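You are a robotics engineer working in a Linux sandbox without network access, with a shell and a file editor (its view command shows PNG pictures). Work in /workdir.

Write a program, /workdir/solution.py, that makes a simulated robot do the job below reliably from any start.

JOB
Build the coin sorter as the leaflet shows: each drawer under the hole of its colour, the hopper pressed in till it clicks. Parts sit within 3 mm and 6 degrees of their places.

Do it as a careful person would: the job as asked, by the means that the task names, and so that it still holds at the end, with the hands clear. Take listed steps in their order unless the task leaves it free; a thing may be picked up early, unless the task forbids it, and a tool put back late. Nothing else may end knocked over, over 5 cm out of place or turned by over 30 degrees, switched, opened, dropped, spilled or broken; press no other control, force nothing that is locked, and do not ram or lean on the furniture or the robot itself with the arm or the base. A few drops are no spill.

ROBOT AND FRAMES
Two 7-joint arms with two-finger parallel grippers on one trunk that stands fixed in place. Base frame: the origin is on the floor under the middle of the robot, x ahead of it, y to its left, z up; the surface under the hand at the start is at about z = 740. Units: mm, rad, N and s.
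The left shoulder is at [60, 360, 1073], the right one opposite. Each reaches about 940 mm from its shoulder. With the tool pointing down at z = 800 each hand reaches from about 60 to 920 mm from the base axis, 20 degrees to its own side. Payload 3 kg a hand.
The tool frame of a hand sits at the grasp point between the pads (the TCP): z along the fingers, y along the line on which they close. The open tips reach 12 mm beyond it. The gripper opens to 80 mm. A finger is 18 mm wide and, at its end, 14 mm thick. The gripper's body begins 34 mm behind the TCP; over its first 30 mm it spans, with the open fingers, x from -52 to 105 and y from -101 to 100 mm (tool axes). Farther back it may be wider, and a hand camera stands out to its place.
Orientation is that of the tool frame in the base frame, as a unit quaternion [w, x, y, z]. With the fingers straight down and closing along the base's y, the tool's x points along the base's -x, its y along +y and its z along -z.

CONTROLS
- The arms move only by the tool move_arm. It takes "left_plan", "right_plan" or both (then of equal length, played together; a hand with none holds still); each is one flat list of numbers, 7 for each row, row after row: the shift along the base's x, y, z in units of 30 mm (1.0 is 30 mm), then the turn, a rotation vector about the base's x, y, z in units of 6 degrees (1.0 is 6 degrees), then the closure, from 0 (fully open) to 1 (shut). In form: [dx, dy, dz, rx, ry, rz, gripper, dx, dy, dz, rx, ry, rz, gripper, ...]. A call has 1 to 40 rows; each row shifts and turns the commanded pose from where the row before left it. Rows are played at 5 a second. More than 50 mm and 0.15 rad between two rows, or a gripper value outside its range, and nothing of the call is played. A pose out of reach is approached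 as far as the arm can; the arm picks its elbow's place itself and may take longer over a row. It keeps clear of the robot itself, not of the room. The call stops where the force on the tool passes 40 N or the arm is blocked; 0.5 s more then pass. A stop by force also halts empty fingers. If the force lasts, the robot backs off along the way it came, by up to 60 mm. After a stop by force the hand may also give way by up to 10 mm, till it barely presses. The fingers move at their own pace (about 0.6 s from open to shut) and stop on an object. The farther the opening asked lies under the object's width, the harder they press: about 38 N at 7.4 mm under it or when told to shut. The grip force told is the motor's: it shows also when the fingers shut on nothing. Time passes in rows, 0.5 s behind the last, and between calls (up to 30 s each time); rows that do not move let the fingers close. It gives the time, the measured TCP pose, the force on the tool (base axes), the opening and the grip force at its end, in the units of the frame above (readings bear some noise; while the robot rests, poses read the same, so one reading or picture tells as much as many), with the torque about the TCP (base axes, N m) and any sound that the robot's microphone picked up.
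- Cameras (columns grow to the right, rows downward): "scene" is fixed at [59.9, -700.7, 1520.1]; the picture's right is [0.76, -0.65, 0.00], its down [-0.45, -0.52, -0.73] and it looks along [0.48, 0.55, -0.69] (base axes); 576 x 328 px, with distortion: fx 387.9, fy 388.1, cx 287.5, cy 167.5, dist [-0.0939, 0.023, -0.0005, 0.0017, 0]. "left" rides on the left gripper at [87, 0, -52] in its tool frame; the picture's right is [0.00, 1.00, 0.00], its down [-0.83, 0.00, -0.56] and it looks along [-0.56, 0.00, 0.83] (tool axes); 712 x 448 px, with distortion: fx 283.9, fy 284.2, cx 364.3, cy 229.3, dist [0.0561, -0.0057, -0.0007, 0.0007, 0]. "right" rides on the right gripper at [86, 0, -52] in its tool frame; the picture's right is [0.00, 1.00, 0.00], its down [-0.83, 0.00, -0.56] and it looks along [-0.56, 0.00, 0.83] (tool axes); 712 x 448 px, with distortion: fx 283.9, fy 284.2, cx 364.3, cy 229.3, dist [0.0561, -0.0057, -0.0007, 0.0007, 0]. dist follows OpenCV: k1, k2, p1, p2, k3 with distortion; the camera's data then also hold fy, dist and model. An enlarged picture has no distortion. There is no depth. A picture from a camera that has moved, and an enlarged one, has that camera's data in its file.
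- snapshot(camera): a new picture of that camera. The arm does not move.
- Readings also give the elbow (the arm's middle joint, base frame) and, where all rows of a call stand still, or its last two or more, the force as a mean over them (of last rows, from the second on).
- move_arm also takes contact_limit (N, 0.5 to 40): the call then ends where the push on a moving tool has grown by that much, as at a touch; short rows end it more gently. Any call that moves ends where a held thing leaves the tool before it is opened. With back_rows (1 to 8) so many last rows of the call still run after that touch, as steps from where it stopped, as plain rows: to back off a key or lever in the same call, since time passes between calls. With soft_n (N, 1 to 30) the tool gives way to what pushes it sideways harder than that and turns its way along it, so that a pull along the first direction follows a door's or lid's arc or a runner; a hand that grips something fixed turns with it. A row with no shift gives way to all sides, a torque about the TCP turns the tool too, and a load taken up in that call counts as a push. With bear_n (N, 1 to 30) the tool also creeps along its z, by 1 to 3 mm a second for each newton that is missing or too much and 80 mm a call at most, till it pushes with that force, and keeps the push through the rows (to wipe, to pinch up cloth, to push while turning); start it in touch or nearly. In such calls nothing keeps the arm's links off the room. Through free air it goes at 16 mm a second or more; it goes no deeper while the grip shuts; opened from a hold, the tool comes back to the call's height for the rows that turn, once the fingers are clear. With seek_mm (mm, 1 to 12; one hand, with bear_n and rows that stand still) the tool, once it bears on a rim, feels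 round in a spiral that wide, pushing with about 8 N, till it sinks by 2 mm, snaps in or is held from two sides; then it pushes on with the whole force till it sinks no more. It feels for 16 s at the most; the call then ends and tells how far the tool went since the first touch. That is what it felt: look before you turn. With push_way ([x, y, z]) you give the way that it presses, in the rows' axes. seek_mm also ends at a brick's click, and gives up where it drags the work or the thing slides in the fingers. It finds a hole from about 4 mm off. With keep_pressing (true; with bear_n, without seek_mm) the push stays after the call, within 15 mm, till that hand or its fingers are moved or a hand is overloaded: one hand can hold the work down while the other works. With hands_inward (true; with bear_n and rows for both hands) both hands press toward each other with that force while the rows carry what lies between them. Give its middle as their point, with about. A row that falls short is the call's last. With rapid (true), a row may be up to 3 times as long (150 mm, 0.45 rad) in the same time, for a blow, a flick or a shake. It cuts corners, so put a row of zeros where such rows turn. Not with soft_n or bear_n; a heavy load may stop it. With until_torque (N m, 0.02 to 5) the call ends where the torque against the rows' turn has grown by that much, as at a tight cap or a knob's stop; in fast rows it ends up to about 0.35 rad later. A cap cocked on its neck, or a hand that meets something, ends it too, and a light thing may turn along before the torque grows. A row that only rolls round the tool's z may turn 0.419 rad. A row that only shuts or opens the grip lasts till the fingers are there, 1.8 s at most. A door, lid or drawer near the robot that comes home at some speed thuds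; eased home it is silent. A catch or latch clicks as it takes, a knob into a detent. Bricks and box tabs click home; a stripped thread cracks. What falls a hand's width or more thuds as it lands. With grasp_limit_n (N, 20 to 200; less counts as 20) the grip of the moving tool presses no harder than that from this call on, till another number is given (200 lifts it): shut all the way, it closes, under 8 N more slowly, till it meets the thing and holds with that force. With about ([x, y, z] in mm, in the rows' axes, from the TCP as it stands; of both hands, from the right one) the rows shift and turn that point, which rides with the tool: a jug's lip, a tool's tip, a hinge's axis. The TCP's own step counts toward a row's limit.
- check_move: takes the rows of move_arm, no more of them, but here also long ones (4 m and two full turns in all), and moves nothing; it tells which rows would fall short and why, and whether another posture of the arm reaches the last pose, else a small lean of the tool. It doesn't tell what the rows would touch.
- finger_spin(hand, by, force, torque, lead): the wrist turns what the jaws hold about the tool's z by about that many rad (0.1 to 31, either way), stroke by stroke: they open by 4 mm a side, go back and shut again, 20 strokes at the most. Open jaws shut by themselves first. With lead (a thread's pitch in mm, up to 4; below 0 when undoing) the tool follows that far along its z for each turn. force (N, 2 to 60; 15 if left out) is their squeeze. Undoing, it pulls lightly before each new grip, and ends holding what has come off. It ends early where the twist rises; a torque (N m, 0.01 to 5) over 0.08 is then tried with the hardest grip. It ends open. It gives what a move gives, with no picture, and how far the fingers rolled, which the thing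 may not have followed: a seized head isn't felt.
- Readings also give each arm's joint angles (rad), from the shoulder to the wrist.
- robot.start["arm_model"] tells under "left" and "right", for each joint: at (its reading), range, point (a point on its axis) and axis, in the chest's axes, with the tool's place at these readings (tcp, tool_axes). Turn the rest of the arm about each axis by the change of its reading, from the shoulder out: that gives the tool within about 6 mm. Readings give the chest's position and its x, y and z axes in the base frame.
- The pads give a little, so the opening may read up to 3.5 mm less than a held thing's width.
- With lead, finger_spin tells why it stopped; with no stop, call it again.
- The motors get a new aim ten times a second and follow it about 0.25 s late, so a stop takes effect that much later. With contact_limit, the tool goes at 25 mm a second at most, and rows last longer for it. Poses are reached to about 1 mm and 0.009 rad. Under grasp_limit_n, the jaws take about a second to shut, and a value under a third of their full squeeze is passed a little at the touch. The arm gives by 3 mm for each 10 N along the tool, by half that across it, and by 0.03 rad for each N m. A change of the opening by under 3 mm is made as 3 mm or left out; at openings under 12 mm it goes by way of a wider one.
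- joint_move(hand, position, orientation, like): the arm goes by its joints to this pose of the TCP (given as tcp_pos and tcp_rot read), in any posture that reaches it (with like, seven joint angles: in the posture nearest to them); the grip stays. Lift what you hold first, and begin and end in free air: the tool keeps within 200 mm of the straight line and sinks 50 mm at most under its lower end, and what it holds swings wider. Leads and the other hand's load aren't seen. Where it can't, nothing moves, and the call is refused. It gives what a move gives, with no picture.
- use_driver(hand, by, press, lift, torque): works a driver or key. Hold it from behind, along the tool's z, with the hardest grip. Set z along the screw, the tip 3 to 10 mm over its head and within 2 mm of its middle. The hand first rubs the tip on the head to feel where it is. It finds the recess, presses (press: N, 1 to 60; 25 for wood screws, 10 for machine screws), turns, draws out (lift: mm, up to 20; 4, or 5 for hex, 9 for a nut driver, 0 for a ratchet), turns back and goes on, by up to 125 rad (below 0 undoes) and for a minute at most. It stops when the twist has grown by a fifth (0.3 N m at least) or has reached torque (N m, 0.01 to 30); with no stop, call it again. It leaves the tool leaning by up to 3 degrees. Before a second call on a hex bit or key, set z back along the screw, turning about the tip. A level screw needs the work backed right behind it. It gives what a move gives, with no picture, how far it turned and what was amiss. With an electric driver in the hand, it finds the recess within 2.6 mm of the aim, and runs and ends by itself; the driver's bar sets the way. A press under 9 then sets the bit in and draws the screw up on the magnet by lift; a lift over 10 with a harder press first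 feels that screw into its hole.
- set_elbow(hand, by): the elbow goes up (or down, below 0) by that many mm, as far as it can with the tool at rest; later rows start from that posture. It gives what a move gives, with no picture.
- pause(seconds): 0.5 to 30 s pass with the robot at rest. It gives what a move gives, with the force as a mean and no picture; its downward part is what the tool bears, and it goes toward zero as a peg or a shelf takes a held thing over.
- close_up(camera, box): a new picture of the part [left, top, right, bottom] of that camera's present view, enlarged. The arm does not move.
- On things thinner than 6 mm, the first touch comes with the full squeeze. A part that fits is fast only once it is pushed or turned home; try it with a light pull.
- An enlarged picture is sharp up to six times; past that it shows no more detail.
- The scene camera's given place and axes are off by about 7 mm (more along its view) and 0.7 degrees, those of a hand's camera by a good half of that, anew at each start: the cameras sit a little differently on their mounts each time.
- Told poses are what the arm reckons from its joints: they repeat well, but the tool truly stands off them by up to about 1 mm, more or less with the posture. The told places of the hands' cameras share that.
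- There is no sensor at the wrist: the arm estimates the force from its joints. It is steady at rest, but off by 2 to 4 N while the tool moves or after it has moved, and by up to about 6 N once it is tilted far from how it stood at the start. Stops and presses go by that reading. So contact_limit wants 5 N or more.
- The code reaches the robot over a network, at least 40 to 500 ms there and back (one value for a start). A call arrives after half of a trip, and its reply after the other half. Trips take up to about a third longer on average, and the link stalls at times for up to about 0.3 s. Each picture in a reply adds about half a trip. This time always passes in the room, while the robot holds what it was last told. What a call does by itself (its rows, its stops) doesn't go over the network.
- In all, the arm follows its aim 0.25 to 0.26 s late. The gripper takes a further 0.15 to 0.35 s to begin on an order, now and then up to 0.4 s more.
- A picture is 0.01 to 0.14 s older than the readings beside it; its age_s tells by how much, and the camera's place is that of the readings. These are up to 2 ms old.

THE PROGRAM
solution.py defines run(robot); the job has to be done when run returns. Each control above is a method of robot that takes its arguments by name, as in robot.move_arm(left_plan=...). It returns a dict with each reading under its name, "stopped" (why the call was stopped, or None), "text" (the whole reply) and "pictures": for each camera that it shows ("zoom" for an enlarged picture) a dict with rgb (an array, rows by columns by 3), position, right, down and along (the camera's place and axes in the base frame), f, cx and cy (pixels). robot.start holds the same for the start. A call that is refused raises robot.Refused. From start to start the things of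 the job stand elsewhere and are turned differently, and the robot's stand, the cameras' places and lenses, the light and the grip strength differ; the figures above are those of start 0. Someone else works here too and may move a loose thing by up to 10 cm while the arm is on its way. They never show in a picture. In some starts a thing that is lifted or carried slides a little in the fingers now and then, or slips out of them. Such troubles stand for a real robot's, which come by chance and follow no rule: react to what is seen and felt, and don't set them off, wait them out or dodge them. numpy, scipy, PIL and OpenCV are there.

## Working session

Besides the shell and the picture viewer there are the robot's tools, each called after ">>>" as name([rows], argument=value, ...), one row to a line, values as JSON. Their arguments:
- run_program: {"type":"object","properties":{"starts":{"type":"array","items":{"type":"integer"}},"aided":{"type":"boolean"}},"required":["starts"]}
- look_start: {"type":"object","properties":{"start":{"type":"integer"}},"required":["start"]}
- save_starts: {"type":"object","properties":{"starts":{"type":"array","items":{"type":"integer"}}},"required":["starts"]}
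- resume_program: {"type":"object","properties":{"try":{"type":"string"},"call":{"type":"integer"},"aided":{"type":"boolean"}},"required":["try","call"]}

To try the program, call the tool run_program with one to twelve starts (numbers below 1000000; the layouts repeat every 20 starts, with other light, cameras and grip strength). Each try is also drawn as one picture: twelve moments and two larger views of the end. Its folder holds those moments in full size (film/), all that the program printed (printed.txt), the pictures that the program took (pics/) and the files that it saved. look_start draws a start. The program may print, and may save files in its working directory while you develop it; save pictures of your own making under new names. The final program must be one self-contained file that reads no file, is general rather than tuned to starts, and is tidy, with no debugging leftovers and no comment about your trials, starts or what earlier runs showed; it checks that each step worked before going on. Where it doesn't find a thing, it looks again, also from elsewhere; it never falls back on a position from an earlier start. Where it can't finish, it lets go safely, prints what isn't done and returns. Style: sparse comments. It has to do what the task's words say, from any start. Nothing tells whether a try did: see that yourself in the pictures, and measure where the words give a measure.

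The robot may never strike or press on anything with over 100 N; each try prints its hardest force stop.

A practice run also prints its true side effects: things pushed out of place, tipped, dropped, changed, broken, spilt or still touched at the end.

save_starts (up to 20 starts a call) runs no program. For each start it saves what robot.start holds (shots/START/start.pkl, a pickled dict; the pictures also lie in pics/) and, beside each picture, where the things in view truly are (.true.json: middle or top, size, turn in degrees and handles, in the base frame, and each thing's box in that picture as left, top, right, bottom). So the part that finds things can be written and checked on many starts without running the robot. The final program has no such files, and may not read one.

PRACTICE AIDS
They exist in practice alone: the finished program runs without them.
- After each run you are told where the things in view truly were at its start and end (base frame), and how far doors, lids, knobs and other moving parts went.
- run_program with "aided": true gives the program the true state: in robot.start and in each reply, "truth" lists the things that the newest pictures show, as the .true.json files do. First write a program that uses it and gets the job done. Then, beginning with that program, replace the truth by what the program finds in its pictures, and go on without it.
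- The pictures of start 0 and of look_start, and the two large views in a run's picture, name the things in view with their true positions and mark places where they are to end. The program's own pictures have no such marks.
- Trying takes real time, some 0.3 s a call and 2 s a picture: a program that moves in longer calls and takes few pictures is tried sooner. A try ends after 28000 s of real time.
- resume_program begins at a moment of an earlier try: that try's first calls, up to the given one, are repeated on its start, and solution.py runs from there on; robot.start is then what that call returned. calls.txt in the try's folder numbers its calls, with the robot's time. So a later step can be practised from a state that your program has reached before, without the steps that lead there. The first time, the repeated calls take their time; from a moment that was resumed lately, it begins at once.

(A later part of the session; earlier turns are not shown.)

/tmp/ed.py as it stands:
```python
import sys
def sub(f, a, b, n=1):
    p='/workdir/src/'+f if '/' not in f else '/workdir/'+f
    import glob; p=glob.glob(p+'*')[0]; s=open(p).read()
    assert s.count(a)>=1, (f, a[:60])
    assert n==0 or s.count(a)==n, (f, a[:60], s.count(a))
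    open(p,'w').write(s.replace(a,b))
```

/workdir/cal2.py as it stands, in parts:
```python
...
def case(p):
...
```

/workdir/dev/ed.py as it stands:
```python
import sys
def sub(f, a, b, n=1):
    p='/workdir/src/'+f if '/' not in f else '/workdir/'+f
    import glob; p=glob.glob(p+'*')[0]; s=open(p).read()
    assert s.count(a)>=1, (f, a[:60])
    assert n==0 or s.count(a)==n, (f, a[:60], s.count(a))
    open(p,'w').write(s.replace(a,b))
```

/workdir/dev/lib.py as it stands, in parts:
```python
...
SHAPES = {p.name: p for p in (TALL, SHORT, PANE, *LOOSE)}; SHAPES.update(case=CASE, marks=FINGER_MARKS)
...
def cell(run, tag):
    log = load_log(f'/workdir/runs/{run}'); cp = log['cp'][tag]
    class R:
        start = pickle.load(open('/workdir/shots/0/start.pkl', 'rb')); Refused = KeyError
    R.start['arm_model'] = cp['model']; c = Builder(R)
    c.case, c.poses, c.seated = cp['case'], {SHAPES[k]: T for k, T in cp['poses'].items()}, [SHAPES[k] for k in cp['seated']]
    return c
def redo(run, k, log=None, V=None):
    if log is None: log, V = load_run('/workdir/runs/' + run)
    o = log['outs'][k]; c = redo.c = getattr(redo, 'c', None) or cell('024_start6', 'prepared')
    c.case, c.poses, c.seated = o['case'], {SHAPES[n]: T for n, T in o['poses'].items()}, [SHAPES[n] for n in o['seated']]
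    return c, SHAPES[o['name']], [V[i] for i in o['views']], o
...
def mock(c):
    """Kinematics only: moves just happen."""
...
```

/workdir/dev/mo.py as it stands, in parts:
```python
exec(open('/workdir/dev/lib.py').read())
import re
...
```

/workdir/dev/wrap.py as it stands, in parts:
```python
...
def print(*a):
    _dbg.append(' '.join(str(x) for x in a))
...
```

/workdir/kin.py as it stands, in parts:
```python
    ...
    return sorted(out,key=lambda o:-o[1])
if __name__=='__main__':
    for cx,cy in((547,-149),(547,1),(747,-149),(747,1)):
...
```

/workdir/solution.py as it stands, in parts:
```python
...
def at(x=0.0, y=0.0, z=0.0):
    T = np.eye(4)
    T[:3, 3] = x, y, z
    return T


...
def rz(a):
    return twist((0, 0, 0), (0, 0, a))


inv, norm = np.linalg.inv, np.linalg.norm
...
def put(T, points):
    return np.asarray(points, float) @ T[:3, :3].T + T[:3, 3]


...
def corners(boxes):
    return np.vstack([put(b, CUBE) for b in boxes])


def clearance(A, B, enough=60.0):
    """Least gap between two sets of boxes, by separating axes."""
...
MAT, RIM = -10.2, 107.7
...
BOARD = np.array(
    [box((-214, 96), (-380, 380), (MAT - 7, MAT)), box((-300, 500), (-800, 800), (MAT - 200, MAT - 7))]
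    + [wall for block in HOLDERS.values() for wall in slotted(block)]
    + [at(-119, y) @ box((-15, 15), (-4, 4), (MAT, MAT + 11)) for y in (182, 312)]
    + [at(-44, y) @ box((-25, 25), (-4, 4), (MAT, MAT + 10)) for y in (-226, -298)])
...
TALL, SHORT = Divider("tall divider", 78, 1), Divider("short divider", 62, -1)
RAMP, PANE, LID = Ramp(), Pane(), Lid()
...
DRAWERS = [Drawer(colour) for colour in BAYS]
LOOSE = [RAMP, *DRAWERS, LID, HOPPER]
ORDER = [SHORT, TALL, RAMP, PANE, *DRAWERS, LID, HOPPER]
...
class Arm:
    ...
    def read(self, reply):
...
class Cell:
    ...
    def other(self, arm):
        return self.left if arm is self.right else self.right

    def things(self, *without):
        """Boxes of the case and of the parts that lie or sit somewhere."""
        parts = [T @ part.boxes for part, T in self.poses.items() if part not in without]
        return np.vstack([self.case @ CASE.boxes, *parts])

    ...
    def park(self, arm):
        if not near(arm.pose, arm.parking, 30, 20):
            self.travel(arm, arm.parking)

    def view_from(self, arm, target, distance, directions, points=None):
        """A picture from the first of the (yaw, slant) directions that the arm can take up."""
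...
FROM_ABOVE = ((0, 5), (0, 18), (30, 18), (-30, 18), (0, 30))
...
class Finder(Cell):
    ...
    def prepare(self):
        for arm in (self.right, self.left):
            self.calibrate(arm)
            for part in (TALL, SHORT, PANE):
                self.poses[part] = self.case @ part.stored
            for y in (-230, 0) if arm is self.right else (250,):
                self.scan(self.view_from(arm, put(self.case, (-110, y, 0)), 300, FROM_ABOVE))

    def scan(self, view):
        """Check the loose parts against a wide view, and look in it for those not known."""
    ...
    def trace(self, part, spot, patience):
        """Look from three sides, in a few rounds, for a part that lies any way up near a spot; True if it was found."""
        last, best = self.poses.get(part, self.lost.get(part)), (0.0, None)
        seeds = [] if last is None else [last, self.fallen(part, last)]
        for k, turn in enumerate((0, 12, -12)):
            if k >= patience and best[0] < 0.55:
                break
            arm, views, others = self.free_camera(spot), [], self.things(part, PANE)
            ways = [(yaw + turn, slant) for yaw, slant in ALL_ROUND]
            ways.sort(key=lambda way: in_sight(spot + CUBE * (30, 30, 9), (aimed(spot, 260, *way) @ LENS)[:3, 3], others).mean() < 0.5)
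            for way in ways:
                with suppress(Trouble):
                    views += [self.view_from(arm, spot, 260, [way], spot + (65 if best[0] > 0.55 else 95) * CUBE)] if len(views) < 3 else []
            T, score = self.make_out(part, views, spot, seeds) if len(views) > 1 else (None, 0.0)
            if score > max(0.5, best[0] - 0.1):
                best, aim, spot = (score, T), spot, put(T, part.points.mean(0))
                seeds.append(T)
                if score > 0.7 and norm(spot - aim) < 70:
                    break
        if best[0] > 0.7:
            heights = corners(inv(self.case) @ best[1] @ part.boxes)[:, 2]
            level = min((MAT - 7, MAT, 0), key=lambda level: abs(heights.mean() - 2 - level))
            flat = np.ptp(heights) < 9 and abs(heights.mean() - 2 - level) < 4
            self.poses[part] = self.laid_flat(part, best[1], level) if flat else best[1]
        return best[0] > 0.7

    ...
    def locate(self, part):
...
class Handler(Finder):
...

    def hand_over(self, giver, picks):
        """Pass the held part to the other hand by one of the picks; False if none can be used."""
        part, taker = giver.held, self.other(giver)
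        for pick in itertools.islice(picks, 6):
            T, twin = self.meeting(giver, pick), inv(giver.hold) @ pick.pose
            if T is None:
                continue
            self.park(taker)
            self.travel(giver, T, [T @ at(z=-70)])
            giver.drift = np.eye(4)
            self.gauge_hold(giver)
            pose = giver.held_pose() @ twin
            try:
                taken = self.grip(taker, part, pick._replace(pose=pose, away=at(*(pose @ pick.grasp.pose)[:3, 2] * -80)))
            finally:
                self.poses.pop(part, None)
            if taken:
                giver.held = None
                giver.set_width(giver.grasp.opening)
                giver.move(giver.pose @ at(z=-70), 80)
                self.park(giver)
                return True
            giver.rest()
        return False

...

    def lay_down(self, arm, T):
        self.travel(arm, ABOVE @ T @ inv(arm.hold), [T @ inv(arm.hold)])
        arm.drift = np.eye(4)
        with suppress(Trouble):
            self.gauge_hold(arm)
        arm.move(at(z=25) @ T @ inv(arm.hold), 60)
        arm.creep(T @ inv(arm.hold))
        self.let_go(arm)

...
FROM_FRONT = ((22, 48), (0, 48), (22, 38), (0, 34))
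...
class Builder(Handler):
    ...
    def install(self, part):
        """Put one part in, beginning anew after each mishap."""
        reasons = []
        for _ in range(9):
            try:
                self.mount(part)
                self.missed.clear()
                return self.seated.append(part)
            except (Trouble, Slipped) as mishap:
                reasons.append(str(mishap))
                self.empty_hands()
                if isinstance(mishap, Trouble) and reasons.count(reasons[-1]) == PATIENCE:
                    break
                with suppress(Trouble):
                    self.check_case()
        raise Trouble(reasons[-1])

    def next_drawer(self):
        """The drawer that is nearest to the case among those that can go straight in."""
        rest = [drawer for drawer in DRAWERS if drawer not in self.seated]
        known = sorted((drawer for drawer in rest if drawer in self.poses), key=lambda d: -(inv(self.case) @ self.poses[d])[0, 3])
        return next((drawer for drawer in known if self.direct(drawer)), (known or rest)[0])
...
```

```bash
cd /workdir; rm -rf src_v6; cp -r src src_v6; cp solution.py /workdir/dev/final_v6.py; python3 - <<'E'
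exec(open('/workdir/dev/ed.py').read())
sub('60','''                self.scan(self.view_from(arm, put(self.case, (-110, y, 0)), 300, FROM_ABOVE))

''','''                with suppress(Trouble):
                    self.scan(self.view_from(arm, put(self.case, (-110, y, 0)), 300, FROM_ABOVE))
        for part in LOOSE:
            if part not in self.poses:
                with suppress(Trouble):
                    self.locate(part)

''')
sub('80','''            except (Trouble, Slipped) as mishap:
''','''            except (Trouble, Slipped, self.robot.Refused) as mishap:
''')
sub('80','if isinstance(mishap, Trouble) and','if not isinstance(mishap, Slipped) and')
E
cat > dev/mc.py <<'E'
exec(open('/workdir/dev/lib.py').read())
import traceback
SP={'ramp':((-210,-30),(170,355)),'yellow drawer':((-200,-100),(50,170)),'red drawer':((-200,-100),(-50,50)),'green drawer':((-225,-100),(-320,-70)),'lid':((-165,10),(-320,-220)),'hopper':((-205,-110),(-300,-140))}
def layout(seed):
    rng=np.random.default_rng(seed); c=mock(cell('029_start23','prepared'))
    c.case=at(rng.choice([547,597,647,697,747]),rng.choice([-149,-99,-49,1]),757.3)
    c.poses={p:c.case@p.stored for p in (TALL,SHORT,PANE)}
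    for name in ('lid','ramp','green drawer','yellow drawer','red drawer','hopper'):
        p=SHAPES[name]
        while True:
            T=c.case@at(rng.uniform(*SP[name][0]),rng.uniform(*SP[name][1]),MAT+p.foot)@rz(rng.uniform(0,360))
            others=np.vstack([c.things(),c.case@BOARD[2:14]])
            cradle=clearance(T@p.boxes,c.case@BOARD[14:])
            if cradle<0:
                if p is LID: T=at(z=4)@T
                else: continue
            if clearance(T@p.boxes,others)>4 and corners(inv(c.case)@T@p.boxes)[:,0].min()>-262: break
        c.poses[p]=T
    return c
if __name__=='__main__':
  for seed in range(int(sys.argv[1]),int(sys.argv[2])):
    c=layout(seed); t=time.time(); ev=[]
    c.check_case=c.survey=lambda *a:None
    def lose(p,T,c=c): c.poses[p]=T; ev.append('drag '+p.name)
    c.lose=lose
    for n in ('lay_down','hand_over'):
        def g(arm,x,f=getattr(c,n),n=n):
            name=arm.held.name; r=f(arm,x)
            if r is not False: ev.append(n[:3]+' '+name)
            return r
        setattr(c,n,g)
    m=c.mount
    def mount(part):
        try: m(part)
        except Trouble as e: ev.append('TROUBLE '+part.name+': '+str(e)); raise
    c.mount=mount
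    def inspect(arm,part,c=c):
        c.park(c.other(arm)); c.view_from(arm,put(c.case,(0,0,55)),250,[(yaw*-arm.side,slant) for yaw,slant in FROM_FRONT]); return True
    c.inspect=inspect
    try:
        for a in (c.left,c.right): c.park(a)
        for part in ORDER: c.install(c.next_drawer() if part in DRAWERS else part)
        for a in (c.left,c.right): c.park(a)
        res='ok'
    except Trouble as e: res='FAIL '+str(e)
    except Exception: res='CRASH '+traceback.format_exc()[-400:]
    print(seed,c.case[:2,3],res,round(time.time()-t),'SHORT'*('SHORT' in c.trail),ev,flush=True)
E
export OMP_NUM_THREADS=1 OPENBLAS_NUM_THREADS=1; (timeout 540 python3 dev/mc.py 0 40 > /tmp/mc0.txt 2>&1 &  timeout 540 python3 dev/mc.py 40 80 > /tmp/mc1.txt 2>&1; wait); cat /tmp/mc0.txt /tmp/mc1.txt | sed 's/ drawer//g' | cut -c1-230
```

```text
0 [747. -49.] ok 8  ['lay yellow', 'lay green']
1 [647. -49.] ok 8  ['lay yellow', 'lay green']
2 [747. -99.] ok 10  ['lay ramp', 'lay red', 'lay yellow']
3 [ 747. -149.] ok 6 SHORT []
4 [697.   1.] ok 7  ['lay green', 'lay red']
5 [697.   1.] ok 7  ['lay red', 'lay yellow', 'lay green']
6 [647. -49.] ok 6  []
7 [747. -49.] ok 6  ['lay yellow']
8 [697. -99.] ok 6  ['lay red']
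9 [647.   1.] ok 6  ['lay green']
10 [697.   1.] ok 6  ['lay red']
11 [ 547. -149.] ok 6  ['lay red']
12 [697. -99.] ok 5  []
13 [747.   1.] ok 7  ['lay red', 'lay green']
14 [547.   1.] ok 8  ['lay red']
15 [747. -49.] ok 6  ['lay green', 'lay red']
16 [647. -49.] ok 7  ['lay yellow']
17 [697.   1.] ok 6  []
18 [747. -99.] ok 8  ['lay ramp', 'lay green']
19 [647. -99.] ok 8  ['lay red', 'lay green']
20 [747. -99.] ok 8  ['lay yellow', 'lay red', 'lay green']
21 [597.   1.] ok 6  []
22 [697. -99.] ok 7  ['lay yellow', 'lay green']
23 [547. -49.] ok 9  ['lay yellow', 'lay green']
24 [597. -99.] ok 8  ['lay red']
25 [ 647. -149.] ok 7  ['lay red', 'lay green']
26 [747. -99.] ok 8  ['lay ramp']
27 [547. -49.] ok 7  ['lay red']
28 [697.   1.] ok 6  ['lay red']
29 [ 747. -149.] ok 8  ['lay green', 'lay red']
30 [ 547. -149.] ok 18  ['lay green', 'han lid', 'han lid', 'han lid', 'han lid']
31 [647.   1.] ok 8  ['lay red', 'lay green']
32 [ 747. -149.] ok 8 SHORT ['lay red', 'lay green', 'lay yellow']
33 [747. -99.] ok 7  ['lay yellow', 'lay red']
34 [ 547. -149.] ok 8  ['lay red', 'lay green']
35 [547. -99.] ok 10  ['lay green']
36 [ 597. -149.] ok 8  ['lay yellow', 'lay green']
37 [547. -49.] ok 9 SHORT ['lay yellow']
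38 [597. -99.] ok 8 SHORT ['lay yellow', 'lay green']
39 [747. -49.] ok 6  ['lay red', 'lay yellow']
40 [647. -49.] ok 6  []
41 [697.   1.] ok 7  ['lay red']
42 [547.   1.] ok 8  ['lay green']
43 [647. -49.] ok 6  []
44 [ 697. -149.] ok 6  []
45 [747. -49.] ok 7  ['lay green']
46 [647.   1.] FAIL the right arm has no clear way 7  ['lay red', 'TROUBLE red: the right camera cannot get a view', 'TROUBLE red: the right arm has no clear way', 'TROUBLE red: the right arm has no clear way', 'TROUBLE red: the r
47 [547. -49.] ok 9  ['lay yellow', 'lay green']
48 [547. -99.] ok 8  ['lay yellow']
49 [547. -99.] ok 9  ['lay green']
50 [697.   1.] ok 7  ['lay ramp']
51 [597.   1.] ok 6  []
52 [747. -49.] ok 5  []
53 [ 697. -149.] ok 6  ['lay red', 'lay yellow']
54 [ 597. -149.] ok 6  ['lay red']
55 [747.   1.] ok 7  ['lay red']
56 [597. -49.] ok 7  []
57 [547. -49.] ok 9  ['lay red', 'lay green']
58 [647. -99.] ok 7  ['lay red', 'lay green']
59 [697. -49.] ok 8  ['lay red', 'lay green', 'lay yellow']
60 [547. -99.] ok 7  ['lay green', 'lay yellow']
61 [647. -99.] ok 6  []
62 [647. -49.] ok 7  ['lay yellow']
63 [647. -49.] ok 7  ['lay yellow']
64 [647.   1.] ok 7  ['lay green', 'lay red']
65 [ 547. -149.] ok 6  ['lay red']
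66 [747.   1.] ok 6  ['lay yellow']
67 [697. -99.] FAIL the right arm has no clear way 7  ['lay green', 'TROUBLE red: the right camera cannot get a view', 'TROUBLE red: the right arm has no clear way', 'TROUBLE red: the right arm has no clear way', 'TROUBLE red: the
68 [647. -99.] ok 6  ['lay red']
69 [547. -49.] ok 8  ['lay yellow']
70 [697. -99.] ok 6  []
71 [747. -99.] ok 7  ['lay yellow']
72 [747.   1.] ok 6  []
73 [747. -99.] FAIL the right arm has no clear way 6  ['TROUBLE red: the right camera cannot get a view', 'TROUBLE red: the right arm has no clear way', 'TROUBLE red: the right arm has no clear way', 'TROUBLE red: the right arm ha
74 [547.   1.] ok 9  []
75 [ 697. -149.] ok 6  []
76 [647.   1.] ok 6  []
77 [547.   1.] ok 9  ['lay red']
78 [697. -99.] ok 6  ['lay yellow']
79 [547.   1.] ok 8  []
```

```bash
cd /workdir; wc -l src/*.py; cat dev/mc.py; cat src/50_cell.py
```

```text
  124 src/10_geom.py
  269 src/20_kit.py
  272 src/30_vision.py
  235 src/40_arm.py
  203 src/50_cell.py
  238 src/60_find.py
  293 src/70_handle.py
  250 src/80_build.py
   15 src/90_run.py
 1899 total
exec(open('/workdir/dev/lib.py').read())
import traceback
SP={'ramp':((-210,-30),(170,355)),'yellow drawer':((-200,-100),(50,170)),'red drawer':((-200,-100),(-50,50)),'green drawer':((-225,-100),(-320,-70)),'lid':((-165,10),(-320,-220)),'hopper':((-205,-110),(-300,-140))}
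def layout(seed):
    rng=np.random.default_rng(seed); c=mock(cell('029_start23','prepared'))
    c.case=at(rng.choice([547,597,647,697,747]),rng.choice([-149,-99,-49,1]),757.3)
    c.poses={p:c.case@p.stored for p in (TALL,SHORT,PANE)}
    for name in ('lid','ramp','green drawer','yellow drawer','red drawer','hopper'):
        p=SHAPES[name]
        while True:
            T=c.case@at(rng.uniform(*SP[name][0]),rng.uniform(*SP[name][1]),MAT+p.foot)@rz(rng.uniform(0,360))
            others=np.vstack([c.things(),c.case@BOARD[2:14]])
            cradle=clearance(T@p.boxes,c.case@BOARD[14:])
            if cradle<0:
                if p is LID: T=at(z=4)@T
                else: continue
            if clearance(T@p.boxes,others)>4 and corners(inv(c.case)@T@p.boxes)[:,0].min()>-262: break
        c.poses[p]=T
    return c
if __name__=='__main__':
  for seed in range(int(sys.argv[1]),int(sys.argv[2])):
    c=layout(seed); t=time.time(); ev=[]
    c.check_case=c.survey=lambda *a:None
    def lose(p,T,c=c): c.poses[p]=T; ev.append('drag '+p.name)
    c.lose=lose
    for n in ('lay_down','hand_over'):
        def g(arm,x,f=getattr(c,n),n=n):
            name=arm.held.name; r=f(arm,x)
            if r is not False: ev.append(n[:3]+' '+name)
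            return r
        setattr(c,n,g)
    m=c.mount
    def mount(part):
        try: m(part)
        except Trouble as e: ev.append('TROUBLE '+part.name+': '+str(e)); raise
    c.mount=mount
    def inspect(arm,part,c=c):
        c.park(c.other(arm)); c.view_from(arm,put(c.case,(0,0,55)),250,[(yaw*-arm.side,slant) for yaw,slant in FROM_FRONT]); return True
    c.inspect=inspect
    try:
        for a in (c.left,c.right): c.park(a)
        for part in ORDER: c.install(c.next_drawer() if part in DRAWERS else part)
        for a in (c.left,c.right): c.park(a)
        res='ok'
    except Trouble as e: res='FAIL '+str(e)
    except Exception: res='CRASH '+traceback.format_exc()[-400:]
    print(seed,c.case[:2,3],res,round(time.time()-t),'SHORT'*('SHORT' in c.trail),ev,flush=True)
# ---------------------------------------------------------------- the work place

LIFTS = (0, 25, 50, 85, 130, 210)


class Cell:
    """What is known of the place, and safe travel in it."""

    def __init__(self, robot):
        self.robot = robot
        self.left, self.right = Arm(robot, "left"), Arm(robot, "right")
        self.case = None
        self.poses = {}

    def other(self, arm):
        return self.left if arm is self.right else self.right

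    def things(self, *without):
        """Boxes of the case and of the parts that lie or sit somewhere."""
        parts = [T @ part.boxes for part, T in self.poses.items() if part not in without]
        return np.vstack([self.case @ CASE.boxes, *parts])

    def obstacles(self, *without):
        if self.case is None:
            return np.array([box((200, 1200), (-900, 900), (0, TABLE + 160))])
        leaflet = at(124, 0, MAT - 7) @ ry(24) @ box((0, 80), (-360, 360), (0, 295))
        return np.vstack([self.things(*without), self.case @ BOARD, [self.case @ leaflet]])

    def around(self, arm):
        idle = self.other(arm)
        return np.vstack([self.obstacles(), idle.body(idle.joints)])

    def is_clear(self, bulk, poses, margin, obstacles):
        return all(clearance(T @ bulk, obstacles, margin + 1) > margin for T in poses)

    def arm_is_clear(self, arm, joints, obstacles, margin):
        return all(clearance(arm.body(q), obstacles, margin + 1) > margin for q in joints)

    def turnings(self, arm, T, obstacles):
        """Poses near T, in a clear line from it, where a longer way can begin or end, each with the height of the load."""
        bulk, found = arm.bulk(), []
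        gap = clearance(T @ bulk, obstacles)
        plain = grid((0, -50, -100), (0,), -85, -45, *LIFTS) if arm.held else grid((0,), (0,), *LIFTS)
        for shifts in (plain, grid((0, -70), (0, 80 * arm.side), 10, 70, 130)):
            for shift in shifts:
                turning, steep = at(*shift) @ T, not shift[:2].any() and shift[2] >= 0
                height, margin = 0, min(1.5, gap - 0.5) if steep else np.clip(gap - 0.5, 1.5, 10)
                if arm.held:
                    load = put(inv(self.case) @ turning @ arm.hold, arm.held.points)
                    height = load[:, 2].min() - MAT
                    if height < 38 or shift[0] and load[:, 0].mean() < -155:
                        continue
                if clearance(turning @ bulk, obstacles) > 14 and self.is_clear(bulk, route([T, turning], 15), margin, obstacles):
                    found.append((turning, height))
            if found:
                break
        return found

    def ways(self, arm, T, then):
        """Clear ways to T, each a row of poses and, for a swing by the joints, the posture it ends in.

        Short ones that keep a load low come first. A load that needs another posture is turned
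        as the joints would turn it, but kept on the straight line.
        """
        options, here, bulk, obstacles = arm.postures(T, then), arm.pose, arm.bulk(), self.around(arm)
        if not options or clearance(T @ bulk, obstacles) < 1:
            return
        kinds, plans, tight, tries = {("straight", 0): 1.0}, [], [], Counter()
        for k in range(len(options[:3])):
            kinds.update({("guided", k): 1.2 + k / 2, ("swing", k): 2.5 + k} if arm.held else {("swing", k): 1.5 + k / 2})
        for (start, first), (end, last) in itertools.product(*(self.turnings(arm, P, obstacles) for P in (here, T))):
            legs = norm(np.diff([P[:3, 3] for P in (here, start, end, T)], axis=0), axis=1)
            toll = legs @ (40 + np.array((first, max(first, last), last)))
            plans += [(toll * factor, [start, end], kind) for kind, factor in kinds.items()]
        for _, stops, (kind, k) in sorted(plans, key=lambda plan: plan[0]):
            if tries[kind, k] > (5 if arm.held else 0):
                continue
            if kind != "straight":
                (q0,), (room0,) = arm.solve(stops[0], arm.joints[None], 14, comfort=0)
                (q1,), (room1,) = arm.solve(stops[1], options[k][1][None], 14, comfort=0)
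                span = np.abs(q1 - q0).max()
                if min(room0, room1) < 0.03:
                    continue
                if kind == "swing":
                    path = np.linspace(q0, q1, int(span / 0.08) + 2)
                    if self.arm_is_clear(arm, [*path[2::5], *path], obstacles, 22):
                        if arm.held and not self.arm_is_clear(arm, path, obstacles, 35):
                            tight.append((stops, q1))
                        else:
                            yield stops, q1
                    continue
                turns = arm.forward(np.linspace(q0, q1, int(span / 0.9) + 2))[0]
                turns[:, :3, 3] = np.linspace(stops[0][:3, 3], stops[1][:3, 3], len(turns))
                stops = [stops[0], *turns[1:-1], stops[1]]
            if norm(delta(*stops[:2])[1]) < 170 and self.is_clear(bulk, route(stops, 20), 14, obstacles):
                path, room = arm.follow(route(stops, 30), arm.follow(route([here, stops[0]], 40), arm.joints[None])[0][-1])
                rest, left = arm.follow(route([stops[-1], T, *then], 40), path[-1])
                if min(room, left) < 0.1 or arm.strain(rest[-1], left) > options[k][0] + (1.2 if arm.held else 0.4):
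                    tries[kind, k] += 1
                elif self.arm_is_clear(arm, path[:, 0], obstacles, 10):
                    yield stops, None
        yield from tight

    def take_way(self, arm, ways, T):
        """Go to T by the first of the ways that the robot accepts; False if there is none."""
        for (start, *stops), q in ways:
            try:
                done = (near(arm.pose, start, 2, 2) or arm.move(start)) and (
                    all(arm.move(stop, 200) for stop in stops) if q is None else arm.swing(stops[-1], q))
            except self.robot.Refused:
                continue
            if done and (near(stops[-1], T, 2, 2) or arm.move(T)) and near(arm.pose, T, 6, 3):
                return True
            raise Trouble(f"the {arm.name} arm did not get through: {arm.reply['stopped']}")
        return False

    def travel(self, arm, T, then=(), later=()):
        """Bring the tool to T through free air, in a posture that also reaches the poses in then and, if it can, in later."""
        def ways(goal, onward=(), count=4):
            return itertools.islice(self.ways(arm, goal, onward), count)

        plain, far = arm.postures(T, then), arm.postures(T, [*then, *later]) if later else []
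        if plain and far and far[0][0] < plain[0][0] + 0.8 and self.take_way(arm, ways(T, [*then, *later], 1), T):
            return
        if plain and self.take_way(arm, ways(T, then), T):
            return
        if near(arm.pose, T, 30, 15) and self.is_clear(arm.bulk(), route([arm.pose, T]), 2, self.obstacles()):
            if self.take_way(arm, [([arm.pose, T], None)], T):
                return
        if plain and self.turnings(arm, T, self.around(arm)):
            for hub in (at(450, 230 * arm.side, TABLE + 330) @ DOWN, arm.parking):
                if not near(arm.pose, hub, 30, 20) and self.take_way(arm, ways(hub), hub) and self.take_way(arm, ways(T, then), T):
                    return
        raise Trouble(f"the {arm.name} arm has no clear way")

    def park(self, arm):
        if not near(arm.pose, arm.parking, 30, 20):
            self.travel(arm, arm.parking)

    def view_from(self, arm, target, distance, directions, points=None):
        """A picture from the first of the (yaw, slant) directions that the arm can take up."""
        for yaw, slant in directions:
            try:
                self.travel(arm, aimed(target, distance, yaw, slant))
            except Trouble:
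                continue
            return arm.look(points)
        raise Trouble(f"the {arm.name} camera cannot get a view")

    def find_case(self, arm):
        level = TABLE + 7 - MAT
        for x, y in ((620, -60), (480, -150), (760, -100), (600, 150), (600, -300)):
            view = self.view_from(arm, (x, y, level), 420, [(0, 16), (0, 30)])
            for T in find_dots(view, level):
                T, score = search(CASE, spread(T, T, x=(6, 2), y=(6, 2), c=(3, 1.5)), [view], blur=2.0)
                if score > 0.55:
                    self.case = T
                    return
        raise Trouble("the case is not in sight")

    def calibrate(self, arm):
        """Find how the hand's camera sits on its mount, and the case, from several views."""
        self.park(self.other(arm))
        marks = arm.sight_fingers()
        if marks is not None:
            arm.mount = at(*(marks[1] - marks[0]).mean(0))
        if self.case is None:
            self.find_case(arm)
        seen = []
        for distance, yaw, slant in ((330, 0, 16), (260, 0, 46), (300, -70, 26), (260, 180, 0), (300, 50, 30),
                                     (330, -40, 40), (300, -25, 28), (380, -10, 35)):
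            try:
                view = self.view_from(arm, put(self.case, (0, 0, 45)), distance, [(yaw * arm.side, slant)],
                                      corners(self.case @ CASE.boxes))
            except Trouble:
                continue
            across = at(*self.case[:3, 3] - view.eye) @ view.pose
            T, score = search(CASE, spread(self.case, across, x=(12, 2), y=(12, 2), z=(10, 5)), [view], blur=2.0)
            if score > 0.55:
                seen.append((view.told, inv(view.pose) @ T))
                arm.mount, self.case = solve_mount(seen, marks, self.case)
            if len(seen) == 4:
                return
        if len(seen) < 2:
            raise Trouble(f"the {arm.name} camera could not be calibrated")


def solve_mount(seen, marks, case):
    """The camera's offset and the level case pose that agree best with all sightings."""
    def unpack(v):
        return twist(v[:3], v[3:6]), at(*v[6:9]) @ rz(v[9])

    def misfit(v):
        mount, T = unpack(v)
        errors = [np.r_[delta(T, told @ mount @ sighting)] / np.repeat((0.6, 0.12), 3) for told, sighting in seen]
        if marks is not None:
            errors.append(((put(mount, marks[0]) - marks[1]) / (0.1, 0.05, 0.3)).ravel())
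        return np.concatenate([*errors, v[:3] / 5, v[3:6] / 0.5])

    first = np.r_[np.zeros(6), case[:3, 3], delta(np.eye(4), case)[1][2]]
    return unpack(least_squares(misfit, first, loss="soft_l1", f_scale=2).x)
```

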